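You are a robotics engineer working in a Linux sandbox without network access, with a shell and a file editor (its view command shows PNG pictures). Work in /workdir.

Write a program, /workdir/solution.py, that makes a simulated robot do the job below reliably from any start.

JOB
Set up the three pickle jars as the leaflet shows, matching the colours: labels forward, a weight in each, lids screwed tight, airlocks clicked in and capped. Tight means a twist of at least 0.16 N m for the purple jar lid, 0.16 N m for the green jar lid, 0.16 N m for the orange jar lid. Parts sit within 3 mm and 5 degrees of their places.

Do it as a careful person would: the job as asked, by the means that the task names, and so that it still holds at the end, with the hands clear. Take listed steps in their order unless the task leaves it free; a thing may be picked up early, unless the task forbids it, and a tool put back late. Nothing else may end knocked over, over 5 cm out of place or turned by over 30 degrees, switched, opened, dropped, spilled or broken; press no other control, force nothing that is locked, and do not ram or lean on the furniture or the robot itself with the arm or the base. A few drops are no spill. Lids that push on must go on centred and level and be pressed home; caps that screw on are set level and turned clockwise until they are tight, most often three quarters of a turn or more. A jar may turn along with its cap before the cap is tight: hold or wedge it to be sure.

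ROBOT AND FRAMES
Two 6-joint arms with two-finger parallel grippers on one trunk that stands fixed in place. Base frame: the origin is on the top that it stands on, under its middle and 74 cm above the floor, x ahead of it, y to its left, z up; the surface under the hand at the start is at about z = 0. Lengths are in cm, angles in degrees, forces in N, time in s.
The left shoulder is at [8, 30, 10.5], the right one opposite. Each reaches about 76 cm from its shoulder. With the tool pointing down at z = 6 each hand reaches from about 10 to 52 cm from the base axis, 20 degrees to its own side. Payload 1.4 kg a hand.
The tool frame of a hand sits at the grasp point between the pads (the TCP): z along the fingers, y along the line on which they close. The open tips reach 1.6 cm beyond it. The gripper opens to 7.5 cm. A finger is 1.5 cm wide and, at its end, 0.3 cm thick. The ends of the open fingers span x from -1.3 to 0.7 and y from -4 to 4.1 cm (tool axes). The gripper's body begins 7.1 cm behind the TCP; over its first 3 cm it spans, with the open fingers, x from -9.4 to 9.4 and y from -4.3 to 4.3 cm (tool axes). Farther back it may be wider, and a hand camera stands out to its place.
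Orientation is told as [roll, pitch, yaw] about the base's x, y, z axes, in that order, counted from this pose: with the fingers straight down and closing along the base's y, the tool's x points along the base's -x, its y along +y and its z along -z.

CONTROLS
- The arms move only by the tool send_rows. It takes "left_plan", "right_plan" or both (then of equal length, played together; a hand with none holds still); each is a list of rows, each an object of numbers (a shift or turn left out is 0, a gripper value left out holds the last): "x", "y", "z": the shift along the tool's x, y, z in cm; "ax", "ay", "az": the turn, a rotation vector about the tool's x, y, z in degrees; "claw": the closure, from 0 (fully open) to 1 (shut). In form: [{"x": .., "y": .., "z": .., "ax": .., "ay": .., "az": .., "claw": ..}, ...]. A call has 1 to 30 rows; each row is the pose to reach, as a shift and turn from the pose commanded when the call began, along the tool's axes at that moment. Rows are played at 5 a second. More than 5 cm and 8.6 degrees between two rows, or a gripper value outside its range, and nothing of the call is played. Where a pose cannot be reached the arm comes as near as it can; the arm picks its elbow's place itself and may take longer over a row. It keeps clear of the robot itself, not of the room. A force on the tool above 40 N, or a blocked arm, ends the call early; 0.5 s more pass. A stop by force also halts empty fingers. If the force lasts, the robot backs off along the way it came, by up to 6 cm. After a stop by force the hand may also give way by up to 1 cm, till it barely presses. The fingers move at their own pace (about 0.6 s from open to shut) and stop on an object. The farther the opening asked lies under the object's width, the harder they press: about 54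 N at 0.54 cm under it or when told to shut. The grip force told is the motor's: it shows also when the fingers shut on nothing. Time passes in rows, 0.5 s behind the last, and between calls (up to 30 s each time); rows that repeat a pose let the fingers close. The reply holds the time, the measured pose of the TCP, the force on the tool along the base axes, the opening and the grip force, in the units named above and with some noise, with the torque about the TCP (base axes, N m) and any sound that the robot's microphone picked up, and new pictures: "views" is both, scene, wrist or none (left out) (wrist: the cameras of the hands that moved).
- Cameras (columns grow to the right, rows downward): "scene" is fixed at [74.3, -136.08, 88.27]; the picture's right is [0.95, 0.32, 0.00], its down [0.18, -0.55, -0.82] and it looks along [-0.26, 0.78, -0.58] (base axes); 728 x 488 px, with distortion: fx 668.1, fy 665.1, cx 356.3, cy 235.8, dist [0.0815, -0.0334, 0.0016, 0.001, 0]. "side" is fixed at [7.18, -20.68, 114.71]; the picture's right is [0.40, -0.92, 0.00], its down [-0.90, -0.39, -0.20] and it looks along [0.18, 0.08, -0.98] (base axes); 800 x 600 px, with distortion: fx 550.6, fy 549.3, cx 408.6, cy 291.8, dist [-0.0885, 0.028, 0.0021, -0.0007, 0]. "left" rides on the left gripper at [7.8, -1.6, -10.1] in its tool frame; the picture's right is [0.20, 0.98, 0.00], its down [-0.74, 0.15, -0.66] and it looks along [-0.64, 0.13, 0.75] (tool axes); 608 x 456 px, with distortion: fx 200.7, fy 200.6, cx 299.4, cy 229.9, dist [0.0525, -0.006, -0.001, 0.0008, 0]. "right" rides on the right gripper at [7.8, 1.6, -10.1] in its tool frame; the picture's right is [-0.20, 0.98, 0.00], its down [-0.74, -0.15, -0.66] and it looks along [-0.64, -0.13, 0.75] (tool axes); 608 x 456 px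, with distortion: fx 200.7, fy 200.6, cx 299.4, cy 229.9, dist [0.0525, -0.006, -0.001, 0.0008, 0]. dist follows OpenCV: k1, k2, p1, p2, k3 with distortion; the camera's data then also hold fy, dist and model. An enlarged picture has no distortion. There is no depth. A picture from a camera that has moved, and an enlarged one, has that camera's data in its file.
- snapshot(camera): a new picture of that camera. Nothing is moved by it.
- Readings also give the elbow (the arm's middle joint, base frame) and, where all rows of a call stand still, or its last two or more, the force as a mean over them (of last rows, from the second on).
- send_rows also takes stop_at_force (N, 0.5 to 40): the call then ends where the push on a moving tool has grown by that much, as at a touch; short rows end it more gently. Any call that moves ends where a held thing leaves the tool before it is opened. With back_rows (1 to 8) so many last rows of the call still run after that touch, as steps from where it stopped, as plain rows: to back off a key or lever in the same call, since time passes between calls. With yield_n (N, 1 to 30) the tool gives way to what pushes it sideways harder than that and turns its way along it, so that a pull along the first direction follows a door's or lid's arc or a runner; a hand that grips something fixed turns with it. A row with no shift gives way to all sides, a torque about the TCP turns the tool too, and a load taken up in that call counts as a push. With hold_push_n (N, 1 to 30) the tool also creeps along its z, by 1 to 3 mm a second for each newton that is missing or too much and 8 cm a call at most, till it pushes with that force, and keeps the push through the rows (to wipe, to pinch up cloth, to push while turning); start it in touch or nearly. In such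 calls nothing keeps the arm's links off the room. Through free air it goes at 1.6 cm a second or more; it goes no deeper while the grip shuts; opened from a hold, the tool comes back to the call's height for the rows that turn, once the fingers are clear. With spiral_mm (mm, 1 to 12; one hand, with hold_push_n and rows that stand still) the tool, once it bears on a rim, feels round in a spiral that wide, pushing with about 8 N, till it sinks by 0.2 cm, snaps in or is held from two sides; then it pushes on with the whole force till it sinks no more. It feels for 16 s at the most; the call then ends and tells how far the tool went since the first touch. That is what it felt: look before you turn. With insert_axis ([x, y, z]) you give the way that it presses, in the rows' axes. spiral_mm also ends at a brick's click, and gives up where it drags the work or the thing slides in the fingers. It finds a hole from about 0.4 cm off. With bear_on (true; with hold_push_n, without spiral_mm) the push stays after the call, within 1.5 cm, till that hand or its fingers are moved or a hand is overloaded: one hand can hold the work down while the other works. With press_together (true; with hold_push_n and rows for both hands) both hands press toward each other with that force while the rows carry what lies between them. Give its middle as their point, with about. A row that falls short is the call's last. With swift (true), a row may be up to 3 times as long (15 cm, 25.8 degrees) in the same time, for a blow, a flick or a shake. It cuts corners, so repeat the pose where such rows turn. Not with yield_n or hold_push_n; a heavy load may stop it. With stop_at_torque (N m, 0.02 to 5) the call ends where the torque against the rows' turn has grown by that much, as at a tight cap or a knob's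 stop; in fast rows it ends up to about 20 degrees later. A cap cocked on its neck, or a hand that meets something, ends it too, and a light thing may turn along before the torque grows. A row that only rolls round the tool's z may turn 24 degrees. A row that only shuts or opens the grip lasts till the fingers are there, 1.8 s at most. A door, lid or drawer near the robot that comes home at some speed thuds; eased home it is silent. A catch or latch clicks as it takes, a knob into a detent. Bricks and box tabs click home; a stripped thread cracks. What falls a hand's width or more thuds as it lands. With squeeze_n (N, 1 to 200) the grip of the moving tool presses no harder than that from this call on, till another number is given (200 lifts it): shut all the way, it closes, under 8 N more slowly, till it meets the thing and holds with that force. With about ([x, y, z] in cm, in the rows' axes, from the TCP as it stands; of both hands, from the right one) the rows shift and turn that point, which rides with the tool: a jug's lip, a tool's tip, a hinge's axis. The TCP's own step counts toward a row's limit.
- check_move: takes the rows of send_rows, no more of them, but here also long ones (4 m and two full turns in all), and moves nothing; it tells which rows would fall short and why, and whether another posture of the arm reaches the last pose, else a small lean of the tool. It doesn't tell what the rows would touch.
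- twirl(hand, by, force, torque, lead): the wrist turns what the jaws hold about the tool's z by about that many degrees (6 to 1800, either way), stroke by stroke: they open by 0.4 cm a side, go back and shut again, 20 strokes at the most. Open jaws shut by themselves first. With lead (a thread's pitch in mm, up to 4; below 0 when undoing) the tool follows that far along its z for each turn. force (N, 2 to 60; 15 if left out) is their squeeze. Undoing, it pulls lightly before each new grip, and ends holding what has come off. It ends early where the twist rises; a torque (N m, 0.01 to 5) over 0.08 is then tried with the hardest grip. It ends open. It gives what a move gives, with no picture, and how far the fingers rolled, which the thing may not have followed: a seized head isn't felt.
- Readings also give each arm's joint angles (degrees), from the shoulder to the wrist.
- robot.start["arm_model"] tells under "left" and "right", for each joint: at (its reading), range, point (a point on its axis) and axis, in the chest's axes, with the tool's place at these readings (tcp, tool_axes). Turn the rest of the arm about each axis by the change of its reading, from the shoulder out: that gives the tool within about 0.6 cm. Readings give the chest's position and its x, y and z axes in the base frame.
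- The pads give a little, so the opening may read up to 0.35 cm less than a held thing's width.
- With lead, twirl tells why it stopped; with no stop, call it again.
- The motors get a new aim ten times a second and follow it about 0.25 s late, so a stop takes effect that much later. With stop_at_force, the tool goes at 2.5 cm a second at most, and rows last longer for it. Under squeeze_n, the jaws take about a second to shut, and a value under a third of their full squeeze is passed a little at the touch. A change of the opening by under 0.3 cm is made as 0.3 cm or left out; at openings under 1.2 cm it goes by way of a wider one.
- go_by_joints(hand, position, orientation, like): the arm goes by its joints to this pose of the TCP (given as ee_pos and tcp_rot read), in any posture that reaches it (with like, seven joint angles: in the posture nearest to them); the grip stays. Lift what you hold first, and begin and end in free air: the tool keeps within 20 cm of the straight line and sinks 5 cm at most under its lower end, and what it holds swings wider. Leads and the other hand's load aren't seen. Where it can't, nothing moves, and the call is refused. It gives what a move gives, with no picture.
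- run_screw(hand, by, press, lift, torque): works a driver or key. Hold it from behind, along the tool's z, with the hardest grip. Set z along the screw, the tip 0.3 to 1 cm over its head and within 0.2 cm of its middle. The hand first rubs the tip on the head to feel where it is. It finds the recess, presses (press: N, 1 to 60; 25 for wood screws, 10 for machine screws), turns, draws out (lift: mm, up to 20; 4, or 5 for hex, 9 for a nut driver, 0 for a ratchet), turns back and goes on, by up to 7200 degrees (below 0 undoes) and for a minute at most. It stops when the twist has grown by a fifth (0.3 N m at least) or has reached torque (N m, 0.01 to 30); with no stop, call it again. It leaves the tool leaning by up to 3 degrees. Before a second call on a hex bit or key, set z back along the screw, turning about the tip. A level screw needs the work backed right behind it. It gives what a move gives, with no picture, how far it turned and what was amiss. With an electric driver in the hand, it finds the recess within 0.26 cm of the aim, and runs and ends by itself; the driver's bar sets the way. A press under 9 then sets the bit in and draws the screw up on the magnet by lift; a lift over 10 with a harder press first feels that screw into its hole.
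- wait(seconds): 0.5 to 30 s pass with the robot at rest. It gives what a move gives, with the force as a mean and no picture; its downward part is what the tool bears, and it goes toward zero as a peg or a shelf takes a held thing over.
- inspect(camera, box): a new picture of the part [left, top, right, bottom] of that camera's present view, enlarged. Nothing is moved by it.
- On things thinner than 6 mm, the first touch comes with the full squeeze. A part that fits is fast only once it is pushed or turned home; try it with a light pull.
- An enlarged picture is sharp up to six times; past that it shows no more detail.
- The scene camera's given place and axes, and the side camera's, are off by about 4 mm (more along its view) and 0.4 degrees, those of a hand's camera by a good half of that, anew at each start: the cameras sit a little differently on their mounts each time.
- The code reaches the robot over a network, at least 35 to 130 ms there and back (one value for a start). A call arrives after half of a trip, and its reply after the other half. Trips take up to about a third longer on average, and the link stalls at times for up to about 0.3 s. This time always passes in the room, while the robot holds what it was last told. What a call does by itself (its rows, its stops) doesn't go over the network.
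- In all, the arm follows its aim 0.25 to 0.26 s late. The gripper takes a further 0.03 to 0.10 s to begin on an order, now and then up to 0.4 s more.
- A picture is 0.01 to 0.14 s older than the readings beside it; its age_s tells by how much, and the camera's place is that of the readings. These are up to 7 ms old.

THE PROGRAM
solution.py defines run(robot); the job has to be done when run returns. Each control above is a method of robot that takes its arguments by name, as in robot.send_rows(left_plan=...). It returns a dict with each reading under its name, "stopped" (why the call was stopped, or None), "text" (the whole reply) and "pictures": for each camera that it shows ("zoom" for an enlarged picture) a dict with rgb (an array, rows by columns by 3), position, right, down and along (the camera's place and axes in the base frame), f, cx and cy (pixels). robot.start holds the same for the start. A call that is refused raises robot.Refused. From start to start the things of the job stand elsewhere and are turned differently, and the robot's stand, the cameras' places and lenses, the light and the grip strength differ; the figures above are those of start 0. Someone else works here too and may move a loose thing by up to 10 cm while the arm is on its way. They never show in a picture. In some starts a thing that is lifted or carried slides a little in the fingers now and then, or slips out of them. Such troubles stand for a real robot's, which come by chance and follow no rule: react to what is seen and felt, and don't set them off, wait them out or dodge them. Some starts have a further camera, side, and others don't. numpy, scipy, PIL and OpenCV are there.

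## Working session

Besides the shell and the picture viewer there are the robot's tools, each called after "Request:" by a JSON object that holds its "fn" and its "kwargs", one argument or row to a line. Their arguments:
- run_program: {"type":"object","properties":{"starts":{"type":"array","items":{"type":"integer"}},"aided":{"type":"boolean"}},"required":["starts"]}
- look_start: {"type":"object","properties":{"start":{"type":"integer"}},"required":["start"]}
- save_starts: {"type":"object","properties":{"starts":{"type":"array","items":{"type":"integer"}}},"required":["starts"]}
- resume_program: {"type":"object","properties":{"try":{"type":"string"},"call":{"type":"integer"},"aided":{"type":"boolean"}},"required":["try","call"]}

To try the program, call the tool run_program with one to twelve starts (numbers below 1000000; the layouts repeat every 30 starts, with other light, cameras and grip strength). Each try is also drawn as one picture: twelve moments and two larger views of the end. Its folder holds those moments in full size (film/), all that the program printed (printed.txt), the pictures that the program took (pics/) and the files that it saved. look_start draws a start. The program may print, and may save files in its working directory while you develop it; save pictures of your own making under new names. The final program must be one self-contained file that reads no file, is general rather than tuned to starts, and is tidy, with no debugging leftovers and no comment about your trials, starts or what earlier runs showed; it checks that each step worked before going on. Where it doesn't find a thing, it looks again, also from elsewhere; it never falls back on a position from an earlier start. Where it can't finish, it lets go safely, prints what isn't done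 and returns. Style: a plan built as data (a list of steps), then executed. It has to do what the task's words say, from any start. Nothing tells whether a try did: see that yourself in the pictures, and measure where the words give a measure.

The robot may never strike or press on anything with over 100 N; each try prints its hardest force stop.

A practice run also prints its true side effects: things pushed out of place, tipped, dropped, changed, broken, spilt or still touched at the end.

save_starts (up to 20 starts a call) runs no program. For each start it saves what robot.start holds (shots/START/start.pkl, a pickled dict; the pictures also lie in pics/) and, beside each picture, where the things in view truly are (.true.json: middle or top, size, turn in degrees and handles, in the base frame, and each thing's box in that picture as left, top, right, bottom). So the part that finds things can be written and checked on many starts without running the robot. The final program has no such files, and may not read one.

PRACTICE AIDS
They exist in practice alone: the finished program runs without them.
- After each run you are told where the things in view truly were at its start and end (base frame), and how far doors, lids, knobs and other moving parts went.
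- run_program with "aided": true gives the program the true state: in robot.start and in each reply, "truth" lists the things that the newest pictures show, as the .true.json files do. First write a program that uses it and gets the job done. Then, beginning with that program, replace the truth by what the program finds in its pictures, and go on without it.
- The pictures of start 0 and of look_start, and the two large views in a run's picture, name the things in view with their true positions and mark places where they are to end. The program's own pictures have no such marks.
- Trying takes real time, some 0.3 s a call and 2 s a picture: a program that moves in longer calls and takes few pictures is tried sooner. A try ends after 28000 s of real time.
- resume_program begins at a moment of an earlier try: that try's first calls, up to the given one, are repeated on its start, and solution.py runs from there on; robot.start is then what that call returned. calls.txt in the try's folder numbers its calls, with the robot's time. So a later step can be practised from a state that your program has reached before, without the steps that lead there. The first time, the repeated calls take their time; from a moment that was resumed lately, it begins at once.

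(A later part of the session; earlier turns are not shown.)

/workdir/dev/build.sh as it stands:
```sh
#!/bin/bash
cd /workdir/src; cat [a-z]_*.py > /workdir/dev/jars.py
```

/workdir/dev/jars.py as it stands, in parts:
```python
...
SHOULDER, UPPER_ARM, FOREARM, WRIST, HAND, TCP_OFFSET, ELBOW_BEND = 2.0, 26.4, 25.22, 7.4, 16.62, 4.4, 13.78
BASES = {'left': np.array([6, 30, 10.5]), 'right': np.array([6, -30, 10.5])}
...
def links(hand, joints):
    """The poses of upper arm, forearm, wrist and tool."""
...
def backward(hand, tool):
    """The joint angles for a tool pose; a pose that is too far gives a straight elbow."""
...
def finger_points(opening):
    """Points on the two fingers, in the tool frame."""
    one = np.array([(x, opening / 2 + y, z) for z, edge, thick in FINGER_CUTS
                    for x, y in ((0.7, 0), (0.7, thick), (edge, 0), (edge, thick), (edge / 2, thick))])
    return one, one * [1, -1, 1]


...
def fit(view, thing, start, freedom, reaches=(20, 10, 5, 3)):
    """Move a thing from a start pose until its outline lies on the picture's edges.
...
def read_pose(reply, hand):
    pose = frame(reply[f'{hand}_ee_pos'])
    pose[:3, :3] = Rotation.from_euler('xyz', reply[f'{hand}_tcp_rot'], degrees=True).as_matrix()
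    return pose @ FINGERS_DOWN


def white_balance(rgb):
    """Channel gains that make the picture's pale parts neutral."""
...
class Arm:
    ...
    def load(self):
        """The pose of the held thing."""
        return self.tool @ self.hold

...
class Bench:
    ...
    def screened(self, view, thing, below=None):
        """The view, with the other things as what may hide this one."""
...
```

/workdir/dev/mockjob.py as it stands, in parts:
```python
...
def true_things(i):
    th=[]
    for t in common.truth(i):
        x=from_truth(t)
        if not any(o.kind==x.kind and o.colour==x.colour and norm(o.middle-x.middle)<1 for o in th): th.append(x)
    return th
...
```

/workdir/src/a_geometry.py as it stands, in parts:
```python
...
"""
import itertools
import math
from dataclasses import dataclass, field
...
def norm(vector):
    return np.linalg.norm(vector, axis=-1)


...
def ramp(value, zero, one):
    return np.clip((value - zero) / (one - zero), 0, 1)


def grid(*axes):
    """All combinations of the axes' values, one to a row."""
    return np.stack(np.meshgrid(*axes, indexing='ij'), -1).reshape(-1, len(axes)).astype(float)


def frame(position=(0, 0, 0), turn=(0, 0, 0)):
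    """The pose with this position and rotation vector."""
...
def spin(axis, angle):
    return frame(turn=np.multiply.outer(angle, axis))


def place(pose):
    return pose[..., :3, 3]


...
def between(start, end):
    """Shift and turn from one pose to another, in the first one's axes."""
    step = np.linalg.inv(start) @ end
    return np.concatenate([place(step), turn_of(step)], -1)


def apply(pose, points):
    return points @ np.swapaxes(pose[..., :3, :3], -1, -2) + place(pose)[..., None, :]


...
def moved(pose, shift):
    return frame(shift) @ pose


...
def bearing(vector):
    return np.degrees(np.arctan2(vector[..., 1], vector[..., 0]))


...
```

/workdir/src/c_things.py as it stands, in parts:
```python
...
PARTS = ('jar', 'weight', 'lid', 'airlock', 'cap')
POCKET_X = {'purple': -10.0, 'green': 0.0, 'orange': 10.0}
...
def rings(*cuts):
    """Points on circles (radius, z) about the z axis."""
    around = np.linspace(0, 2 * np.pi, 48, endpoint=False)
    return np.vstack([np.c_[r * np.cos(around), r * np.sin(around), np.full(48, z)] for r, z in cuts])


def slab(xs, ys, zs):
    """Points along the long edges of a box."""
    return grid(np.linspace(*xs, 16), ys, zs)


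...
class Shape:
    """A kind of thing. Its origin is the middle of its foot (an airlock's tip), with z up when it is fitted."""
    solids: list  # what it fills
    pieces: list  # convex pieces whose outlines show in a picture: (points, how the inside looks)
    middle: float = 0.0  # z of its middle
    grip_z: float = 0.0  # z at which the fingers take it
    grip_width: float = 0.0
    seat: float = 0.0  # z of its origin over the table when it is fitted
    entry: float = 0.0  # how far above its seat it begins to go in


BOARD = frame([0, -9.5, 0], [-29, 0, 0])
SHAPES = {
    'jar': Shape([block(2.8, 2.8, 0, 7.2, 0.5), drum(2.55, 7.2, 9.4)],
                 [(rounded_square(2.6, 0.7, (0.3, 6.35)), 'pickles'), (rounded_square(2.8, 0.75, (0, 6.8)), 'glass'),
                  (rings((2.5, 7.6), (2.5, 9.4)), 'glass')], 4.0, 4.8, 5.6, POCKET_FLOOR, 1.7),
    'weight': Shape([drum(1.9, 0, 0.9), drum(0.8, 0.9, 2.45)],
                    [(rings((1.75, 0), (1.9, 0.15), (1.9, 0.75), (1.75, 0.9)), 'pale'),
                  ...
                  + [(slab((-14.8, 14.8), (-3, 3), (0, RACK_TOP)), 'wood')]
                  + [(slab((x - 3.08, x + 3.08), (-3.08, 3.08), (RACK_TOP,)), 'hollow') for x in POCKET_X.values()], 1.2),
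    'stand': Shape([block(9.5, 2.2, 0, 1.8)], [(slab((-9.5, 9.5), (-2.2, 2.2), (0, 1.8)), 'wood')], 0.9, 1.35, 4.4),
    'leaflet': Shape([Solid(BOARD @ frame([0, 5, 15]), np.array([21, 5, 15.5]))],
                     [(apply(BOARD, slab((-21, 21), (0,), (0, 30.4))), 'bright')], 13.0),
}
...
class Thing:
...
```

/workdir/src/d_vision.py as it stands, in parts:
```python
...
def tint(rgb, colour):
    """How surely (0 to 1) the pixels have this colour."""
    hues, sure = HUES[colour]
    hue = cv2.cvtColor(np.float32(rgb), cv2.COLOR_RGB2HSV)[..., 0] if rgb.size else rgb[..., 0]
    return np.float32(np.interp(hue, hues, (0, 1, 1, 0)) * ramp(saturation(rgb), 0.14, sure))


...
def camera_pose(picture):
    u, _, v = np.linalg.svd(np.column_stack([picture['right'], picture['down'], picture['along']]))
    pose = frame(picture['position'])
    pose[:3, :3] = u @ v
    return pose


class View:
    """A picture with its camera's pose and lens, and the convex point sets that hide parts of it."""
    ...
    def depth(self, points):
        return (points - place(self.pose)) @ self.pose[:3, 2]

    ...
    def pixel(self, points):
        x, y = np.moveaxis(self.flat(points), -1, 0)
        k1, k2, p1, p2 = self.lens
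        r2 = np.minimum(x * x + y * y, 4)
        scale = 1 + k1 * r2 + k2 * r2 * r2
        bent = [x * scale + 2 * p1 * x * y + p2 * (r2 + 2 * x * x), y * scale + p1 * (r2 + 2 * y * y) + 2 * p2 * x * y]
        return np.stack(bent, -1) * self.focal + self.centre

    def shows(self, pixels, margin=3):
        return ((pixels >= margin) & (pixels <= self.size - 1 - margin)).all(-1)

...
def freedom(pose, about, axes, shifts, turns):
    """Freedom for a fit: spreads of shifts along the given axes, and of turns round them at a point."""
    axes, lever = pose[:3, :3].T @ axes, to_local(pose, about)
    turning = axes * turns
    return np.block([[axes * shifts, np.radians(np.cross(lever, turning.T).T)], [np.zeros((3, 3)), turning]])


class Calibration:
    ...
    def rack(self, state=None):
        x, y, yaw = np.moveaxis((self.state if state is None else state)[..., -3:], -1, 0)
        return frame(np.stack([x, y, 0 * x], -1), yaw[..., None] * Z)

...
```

View /tmp/a.png

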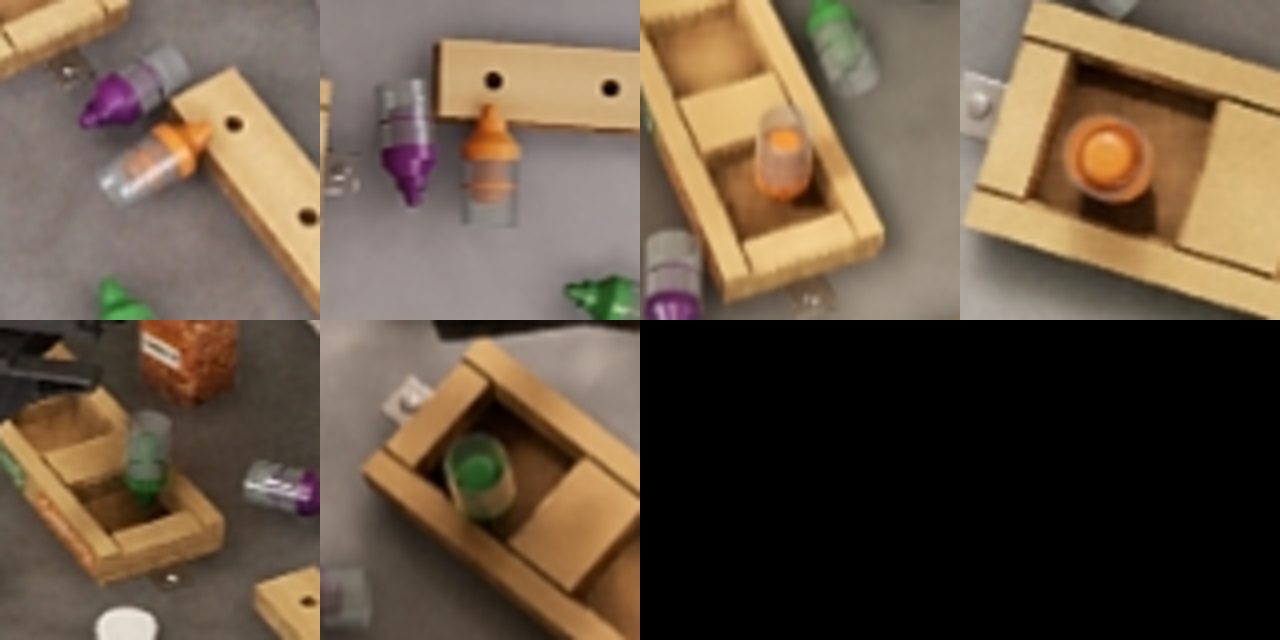

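```bash
cd /workdir && cat > src/e_finding.py <<'E'
# ---------------------------------------------------------------- finding things in pictures

def stances(kind, tilts=None):
    """The poses in which a thing may rest on the table with its middle over the origin."""
    shape = SHAPES[kind]
    poses = []
    for tilt in tilts or (90 if kind == 'airlock' else 0,):
        yaws = np.arange(0, shape.period if tilt % 180 == 0 else 360, 15.0 if kind in PARTS else 5.0)
        pose = spin(Y, -tilt) @ frame(-shape.middle * Z)
        lowest = min(apply(pose, points)[:, 2].min() for points, _ in shape.pieces)
        poses.append(frame(-lowest * Z, np.outer(yaws, Z)) @ pose)
    return np.concatenate(poses)


@functools.cache
def probes(kind):
    """Points inside the part of a thing that has its colour, and points round that part."""
    shape = SHAPES[kind]
    pieces = [points for points, look in shape.pieces if look == shape.pieces[0][1]]
    random = np.random.default_rng(0)
    inner = np.vstack([points.mean(0) + 0.8 * (points - points.mean(0)) for points in pieces])
    if kind == 'leaflet':
        return random.choice(inner, 48), apply(BOARD, np.vstack([slab((-21, 21), (0,), (-2.5, 33)),
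                                                                 grid((-23.5, 23.5), (0,), np.arange(2, 30, 3))]))
    whole = np.vstack(pieces)
    half = np.abs(whole[:, :2]).max(0) + 1.0
    if kind in ('rack', 'stand'):
        outer = np.vstack([slab((-half[0], half[0]), (-half[1], half[1]), (0.3,)),
                           grid((-half[0], half[0]), np.linspace(-half[1], half[1], 6), (0.3,))])
    else:
        outer = rings(*((half[0] * (1.2 if kind == 'jar' else 1), z) for z in np.quantile(whole[:, 2], (0.2, 0.6))))[::3]
    return random.choice(inner, 48), outer


def likeness(view, thing):
    """A picture of how much the pixels look like the thing; nothing where they are screened."""
    if thing.kind in ('weight', 'cap', 'leaflet'):
        image = 1.5 * np.log(view.image.min(-1) + 20)
    else:
        image = tint(view.image, thing.colour or 'wood')
    for screen in view.screens:
        hull = view.hull(screen)
        if len(hull) > 2:
            cv2.fillConvexPoly(image, np.clip(view.pixel(hull), -9999, 9999).round().astype(np.int32), np.nan)
    return np.pad(image, 1, constant_values=np.nan)


def contrasts(view, image, kind, poses, step=1):
    """For each pose, by how much more a likeness picture holds inside the thing than round it."""
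    def values(points):
        points = apply(poses, points[::step])
        pixels = np.where(view.depth(points)[..., None] > 1, view.pixel(points), -1)
        x, y = np.moveaxis(np.clip(pixels.round() + 1, 0, view.size + 1).astype(int), -1, 0)
        return np.sort(image[y, x], -1)

    def share(values, part):
        return np.take_along_axis(values, (part * np.isfinite(values).sum(-1, keepdims=True)).astype(int), -1)[..., 0]

    inner, outer = map(values, probes(kind))
    inside = np.mean([share(inner, part) for part in (0.1, 0.3, 0.6)], 0)
    return np.nan_to_num((inside - share(outer, 0.55)) * np.isfinite(inner).mean(-1) * ramp(np.isfinite(outer).mean(-1), 0.2, 0.6))


def likely_poses(view, thing, spots, stands, count, apart):
    """The poses, of a thing standing so over any of the spots, that suit the picture best and lie apart."""
    image = likeness(view, thing)
    poses = moved(stands, spots[view.shows(view.pixel(spots), -40) & (view.depth(spots) > 1), None]).reshape(-1, 4, 4)
    if len(poses) > 20000:
        poses = poses[np.argsort(-contrasts(view, image, thing.kind, poses, 7))[:10000]]
    scores = contrasts(view, image, thing.kind, poses)
    ends = apply(poses, np.array([[0, 0, 0], [0, 0, 2 * thing.shape.middle]]))
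    chosen = []
    while len(chosen) < count and scores.max(initial=0) > 0.08:
        best = scores.argmax()
        chosen.append((poses[best], scores[best]))
        scores[norm(ends - ends[best]).max(1) < apart] = 0
    return chosen


E
python - <<'E'
s=open('/workdir/src/a_geometry.py').read()
s=s.replace("import itertools\n","import functools\nimport itertools\n")
open('/workdir/src/a_geometry.py','w').write(s)
s=open('/workdir/src/c_things.py').read()
s=s.replace("""    entry: float = 0.0  # how far above its seat it begins to go in
""","""    entry: float = 0.0  # how far above its seat it begins to go in
    period: float = 1.0  # the least turn about z after which its outline is the same
""")
s=s.replace("POCKET_FLOOR, 1.7),","POCKET_FLOOR, 1.7, period=90),").replace("for x in POCKET_X.values()], 1.2),","for x in POCKET_X.values()],\n                  1.2, period=180),").replace("0.9, 1.35, 4.4),","0.9, 1.35, 4.4, period=180),").replace("'bright')], 13.0),","'bright')], 13.0, period=360),")
open('/workdir/src/c_things.py','w').write(s)
E
dev/build.sh
cat > dev/prop.py <<'E'
import sys; sys.path.insert(0,'/workdir/dev')
from mockjob import *
import json
def arm_screens(st):
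    out=[]
    for h in BASES:
        T=read_pose(st,h); q=backward(h,T); L=links(h,q)
        out+=[apply(L[0],rings((4,-3),(4,UPPER_ARM+3))),apply(L[1],rings((3.5,-3),(3.5,FOREARM+3))),apply(T,rings((3.2,-9),(3.2,-24))-[4.4,0,0]),apply(L[2],grid((-9,3),(-3,3),(-2,10))),apply(T,grid((-9.8,0.5),(-4.4,4.4),(-7.2,-9.3))),*[apply(T,f) for f in finger_points(7.5)],BASES[h]*[1,1,0]+rings((5,0),(5,14))]
    return out+[rings((4.5,0),(4.5,6))]
def fixed(i,cam):
    st=common.load(i); p=st['pictures'][cam]; return View(p,camera_pose(p),white_balance(p['rgb']),arm_screens(st))
def spots(step):
    g=np.pad(grid(np.arange(-8,95,step),np.arange(-110,80,step)),((0,0),(0,1)))
    return g[np.min([norm(g-b*[1,1,0]) for b in BASES.values()],0)<86]
if __name__=='__main__':
  racks={}
  for i in range(40):
    th=true_things(i); L=[t for t in th if t.kind=='leaflet']; S=[t for t in th if t.kind=='stand']; line=f'{i:2d}'
    for cam in('scene','side'):
        v=fixed(i,cam); t0=time.time(); rack=Thing('rack',None,np.eye(4))
        c=likely_poses(v,rack,spots(2),stances('rack'),2,8)
        f=fit(v,rack,c[0][0],freedom(c[0][0],place(c[0][0]),np.eye(3),[1.5,1.5,0.05],[0.05,0.05,4]),(10,6,4,3)); rack.pose=f.pose
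        line+=f' | {cam} rack {c[0][1]:.2f}/{c[1][1] if len(c)>1 else 0:.2f} q{f.quality:.2f} {place(f.pose)[:2]} {bearing(f.pose[:3,0]):.0f}'
        racks[i,cam]=f.pose
        v.screens.append(rack.points())
        c=likely_poses(v,Thing('stand',None,np.eye(4)),spots(1.5),stances('stand'),2,8)
        if c: line+=f' stand {c[0][1]:.2f}/{c[1][1] if len(c)>1 else 0:.2f} '+(f'{norm((place(c[0][0])-place(S[0].pose))[:2]):.1f}' if S else '?')
        c=likely_poses(v,Thing('leaflet',None,np.eye(4)),spots(3),stances('leaflet'),2,12)
        if c and L: line+=f' leaf {c[0][1]:.2f}/{c[1][1] if len(c)>1 else 0:.2f} {between(L[0].pose,c[0][0])[[0,1,5]].round()}'
    if L: line+=f' rel {between(L[0].pose,f.pose)[[0,1,5]].round()}'
    print(line,flush=True)
  pickle.dump(racks,open('/workdir/dev/racks.pkl','wb'))
E
time python dev/prop.py
```

```text
 0 | scene rack 0.78/0.57 q0.39 [ 36.23 -20.59] 136 stand 0.78/0.32 ? leaf 0.78/0.77 [-19. -79. 110.] | side rack 0.87/0.55 q0.83 [ 40.76 -23.6 ] 135 stand 0.87/0.47 ? leaf 0.78/0.71 [-1. -0.  5.] rel [  -0.  -32. -170.]
 1 | scene rack 0.69/0.48 q0.66 [ 40.83 -16.32] 135 stand 0.26/0.23 6.0 | side rack 0.85/0.63 q0.47 [ 36.54 -13.22] 135 stand 0.36/0.28 1.6
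 2 | scene rack 0.76/0.60 q0.62 [ 40.33 -22.41] 133 stand 0.88/0.51 2.3 | side rack 0.36/0.26 q0.17 [ 51.66 -31.95] 140 stand 0.41/0.21 1.9
 3 | scene rack 0.95/0.67 q0.84 [ 40.61 -23.54] 135 stand 1.00/0.48 ? leaf 1.05/0.79 [2. 0. 8.] | side rack 0.93/0.64 q0.87 [ 40.53 -23.5 ] 135 stand 1.00/0.46 ? leaf 0.82/0.68 [2. 0. 8.] rel [ -1. -36. 178.]
 4 | scene rack 0.72/0.57 q0.67 [ 36.53 -19.95] 135 stand 0.79/0.30 0.6 | side rack 0.62/0.43 q0.42 [ 32.94 -16.3 ] 135 stand 0.43/0.18 0.6
 5 | scene rack 0.63/0.63 q0.51 [ 44.71 -17.97] 131 stand 0.96/0.33 ? leaf 0.48/0.43 [ 3.  1. 23.] | side rack 0.35/0.26 q0.12 [ 67.55 -32.73] 111 stand 0.66/0.33 ? leaf 0.86/0.61 [-3. -2. -2.] rel [ 37. -20. 164.]
 6 | scene rack 0.77/0.63 q0.80 [ 41.14 -17.09] 135 stand 0.96/0.60 2.6 | side rack 0.78/0.43 q0.82 [ 40.16 -16.14] 135 stand 0.79/0.34 1.6
 7 | scene rack 0.75/0.38 q0.71 [ 32.11 -25.06] 90 stand 0.88/0.52 0.9 | side rack 0.84/0.57 q0.45 [ 32.22 -21.7 ] 89 stand 0.86/0.42 0.9
 8 | scene rack 0.86/0.62 q0.74 [ 32.07 -14.04] 90 stand 0.41/0.41 112.5 | side rack 0.37/0.32 q0.80 [ 32.04 -15.02] 90 stand 0.76/0.27 1.6
 9 | scene rack 0.60/0.60 q0.81 [ 39.58 -22.51] 135 stand 0.69/0.28 2.3 | side rack 0.54/0.41 q0.41 [ 32.72 -15.87] 134 stand 0.25/0.20 4.5
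10 | scene rack 0.57/0.51 q0.66 [ 40.09 -14.92] 135 stand 0.55/0.37 5.9 | side rack 0.76/0.54 q0.83 [ 40.82 -15.68] 135 stand 0.10/0.09 38.7
11 | scene rack 0.88/0.64 q0.74 [44.79 -1.49] -180 stand 0.89/0.33 ? leaf 0.57/0.51 [ -12.  -13. -174.] | side rack 0.91/0.63 q0.39 [48.78 -1.86] 0 stand 0.67/0.33 ? leaf 0.53/0.51 [-14.   5. -54.] rel [   8.  -35. -174.]
12 | scene rack 0.73/0.49 q0.69 [ 36.37 -20.16] 136 stand 0.74/0.27 0.6 | side rack 0.83/0.53 q0.84 [ 36.91 -20.2 ] 135 stand 0.64/0.22 1.6
13 | scene rack 0.68/0.55 q0.65 [33.47 -9.77] 135 stand 0.66/0.28 ? leaf 0.65/0.60 [-6.  6. 59.] | side rack 0.79/0.49 q0.83 [33.56 -8.65] 135 stand 0.22/0.19 ? leaf 0.69/0.63 [9. 1. 4.] rel [  4. -35. 169.]
14 | scene rack 0.89/0.61 q0.83 [ 32.01 -15.94] 90 stand 0.56/0.24 0.5 | side rack 0.84/0.62 q0.89 [ 31.61 -14.7 ] 90 stand 0.71/0.25 3.0
15 | scene rack 0.48/0.42 q0.65 [ 40.69 -16.24] 135 stand 0.46/0.20 0.5 | side rack 0.85/0.57 q0.54 [ 42.55 -18.57] 135 stand 0.99/0.48 2.6
16 | scene rack 0.87/0.63 q0.83 [ 40.38 -23.2 ] 135 stand 0.76/0.24 ? leaf 0.91/0.60 [-2.  0.  6.] | side rack 0.83/0.51 q0.46 [ 38.76 -21.84] 135 stand 0.68/0.26 ? leaf 0.72/0.63 [ 0. -1.  1.] rel [   6.  -35. -174.]
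17 | scene rack 0.61/0.54 q0.33 [ 37.35 -13.75] 135 stand 0.41/0.28 8.0 | side rack 0.58/0.41 q0.34 [34.21 -9.04] 135 stand 0.61/0.29 1.3
18 | scene rack 0.66/0.59 q0.16 [ 39.56 -23.23] 113 stand 1.00/0.50 0.3 | side rack 0.65/0.59 q0.21 [ 41.03 -20.72] 117 stand 0.97/0.64 0.3
19 | scene rack 0.79/0.62 q0.78 [32.58 -9.67] 135 stand 0.83/0.51 ? leaf 0.61/0.49 [ 4. -1.  9.] | side rack 0.88/0.63 q0.79 [33.53 -9.31] 135 stand 0.82/0.51 ? leaf 0.52/0.34 [ -5. -52.  74.] rel [ 11. -35. 179.]
20 | scene rack 0.50/0.49 q0.16 [ 52.97 -25.07] 135 stand 0.68/0.44 39.9 | side rack 0.65/0.42 q0.42 [ 37.56 -11.95] 135 stand 0.81/0.33 1.3
21 | scene rack 0.87/0.64 q0.71 [ 41.73 -23.43] 135 stand 0.90/0.33 ? | side rack 0.92/0.61 q0.83 [ 40.92 -22.86] 135 stand 0.96/0.33 ?
22 | scene rack 0.48/0.33 q0.25 [ 50.69 -26.36] 134 stand 0.67/0.33 0.5 | side rack 0.62/0.38 q0.45 [ 37.41 -12.69] 134 stand 1.00/0.34 1.6
23 | scene rack 0.88/0.62 q0.83 [ 39.75 -15.06] 134 stand 0.93/0.33 ? leaf 0.85/0.72 [-1.  1.  8.] | side rack 0.89/0.57 q0.45 [ 37.12 -12.34] 135 stand 0.90/0.33 ? leaf 0.80/0.64 [ 1. -1. -2.] rel [ -4. -36. 178.]
24 | scene rack 0.65/0.58 q0.84 [ 43.55 -19.41] 135 stand 1.00/0.65 0.9 | side rack 0.33/0.31 q0.19 [ 63.94 -34.89] 135 stand 0.49/0.30 39.5
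25 | scene rack 0.59/0.45 q0.21 [ 51.12 -25.45] 143 stand 0.47/0.39 0.5 | side rack 0.85/0.61 q0.40 [ 38.19 -14.03] 135 stand 1.00/0.34 2.6
26 | scene rack 0.87/0.55 q0.75 [ 32.1  -24.26] 90 stand 0.80/0.33 0.7 | side rack 0.90/0.58 q0.82 [ 32.26 -24.99] 90 stand 0.78/0.50 1.1
27 | scene rack 0.66/0.51 q0.65 [ 31.55 -24.49] 89 stand 0.81/0.48 0.7 | side rack 0.85/0.60 q0.89 [ 31.81 -25.51] 90 stand 0.82/0.30 2.1
28 | scene rack 0.74/0.55 q0.71 [ 41.08 -16.66] 135 stand 0.18/0.16 36.9 | side rack 0.93/0.58 q0.44 [ 37.8  -13.43] 135 stand 0.36/0.30 1.6
29 | scene rack 0.79/0.61 q0.68 [ 37.31 -19.87] 135 stand 0.91/0.33 ? leaf 0.83/0.64 [ 1. -0.  1.] | side rack 0.86/0.67 q0.77 [ 37.14 -20.14] 135 stand 1.00/0.33 ? leaf 0.90/0.69 [ 1. -0.  6.] rel [   2.  -30. -179.]
30 | scene rack 0.77/0.58 q0.71 [ 41.18 -23.2 ] 135 stand 0.76/0.26 ? leaf 0.71/0.69 [ 4.  1. 10.] | side rack 0.86/0.59 q0.82 [ 40.71 -23.27] 135 stand 0.83/0.49 ? leaf 0.63/0.60 [ 2. -2.  0.] rel [  -1.  -32. -170.]
31 | scene rack 0.73/0.50 q0.34 [ 38.65 -13.37] 135 stand 0.28/0.26 12.4 | side rack 0.80/0.60 q0.54 [ 38.26 -14.48] 135 stand 0.33/0.33 0.5
32 | scene rack 0.74/0.64 q0.43 [ 44.85 -26.86] 134 stand 0.94/0.69 1.5 | side rack 0.56/0.55 q0.49 [ 33.48 -16.28] 135 stand 0.35/0.16 2.3
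33 | scene rack 0.94/0.69 q0.86 [ 40.76 -22.93] 135 stand 0.90/0.47 ? leaf 1.00/0.65 [-2.  0.  8.] | side rack 0.89/0.59 q0.82 [ 40.03 -23.12] 135 stand 0.82/0.26 ? leaf 0.81/0.71 [-0. -2. -2.] rel [ -1. -36. 178.]
34 | scene rack 0.62/0.51 q0.72 [ 36.99 -19.27] 132 stand 0.77/0.42 1.6 | side rack 0.82/0.51 q0.43 [ 33.59 -15.74] 135 stand 0.25/0.22 8.0
35 | scene rack 0.64/0.38 q0.69 [ 45.08 -19.87] 135 stand 0.79/0.50 ? leaf 0.52/0.51 [3. 1. 3.] | side rack 0.29/0.24 q0.18 [33.21 -9.5 ] 135 stand 0.84/0.28 ? leaf 0.57/0.44 [-3. -2. -7.] rel [  -2.  -33. -172.]
36 | scene rack 0.71/0.62 q0.78 [ 40.68 -17.4 ] 135 stand 0.99/0.60 1.8 | side rack 0.29/0.29 q0.23 [ 60.39 -31.79] 135 stand 0.54/0.19 42.0
37 | scene rack 0.62/0.51 q0.64 [ 31.96 -24.96] 90 stand 0.81/0.59 70.4 | side rack 0.81/0.56 q0.84 [ 32.28 -24.92] 90 stand 0.69/0.33 0.8
38 | scene rack 0.62/0.55 q0.85 [ 33.03 -14.5 ] 90 stand 0.49/0.45 43.8 | side rack 0.74/0.52 q0.49 [ 31.76 -12.37] 90 stand 1.00/0.51 0.5
39 | scene rack 0.59/0.55 q0.53 [ 41.82 -22.62] 132 stand 0.76/0.46 3.5 | side rack 0.50/0.41 q0.40 [ 33.43 -16.63] 135 stand 0.90/0.29 0.3
real	2m5.470s
user	1m58.466s
sys	0m11.013s
```

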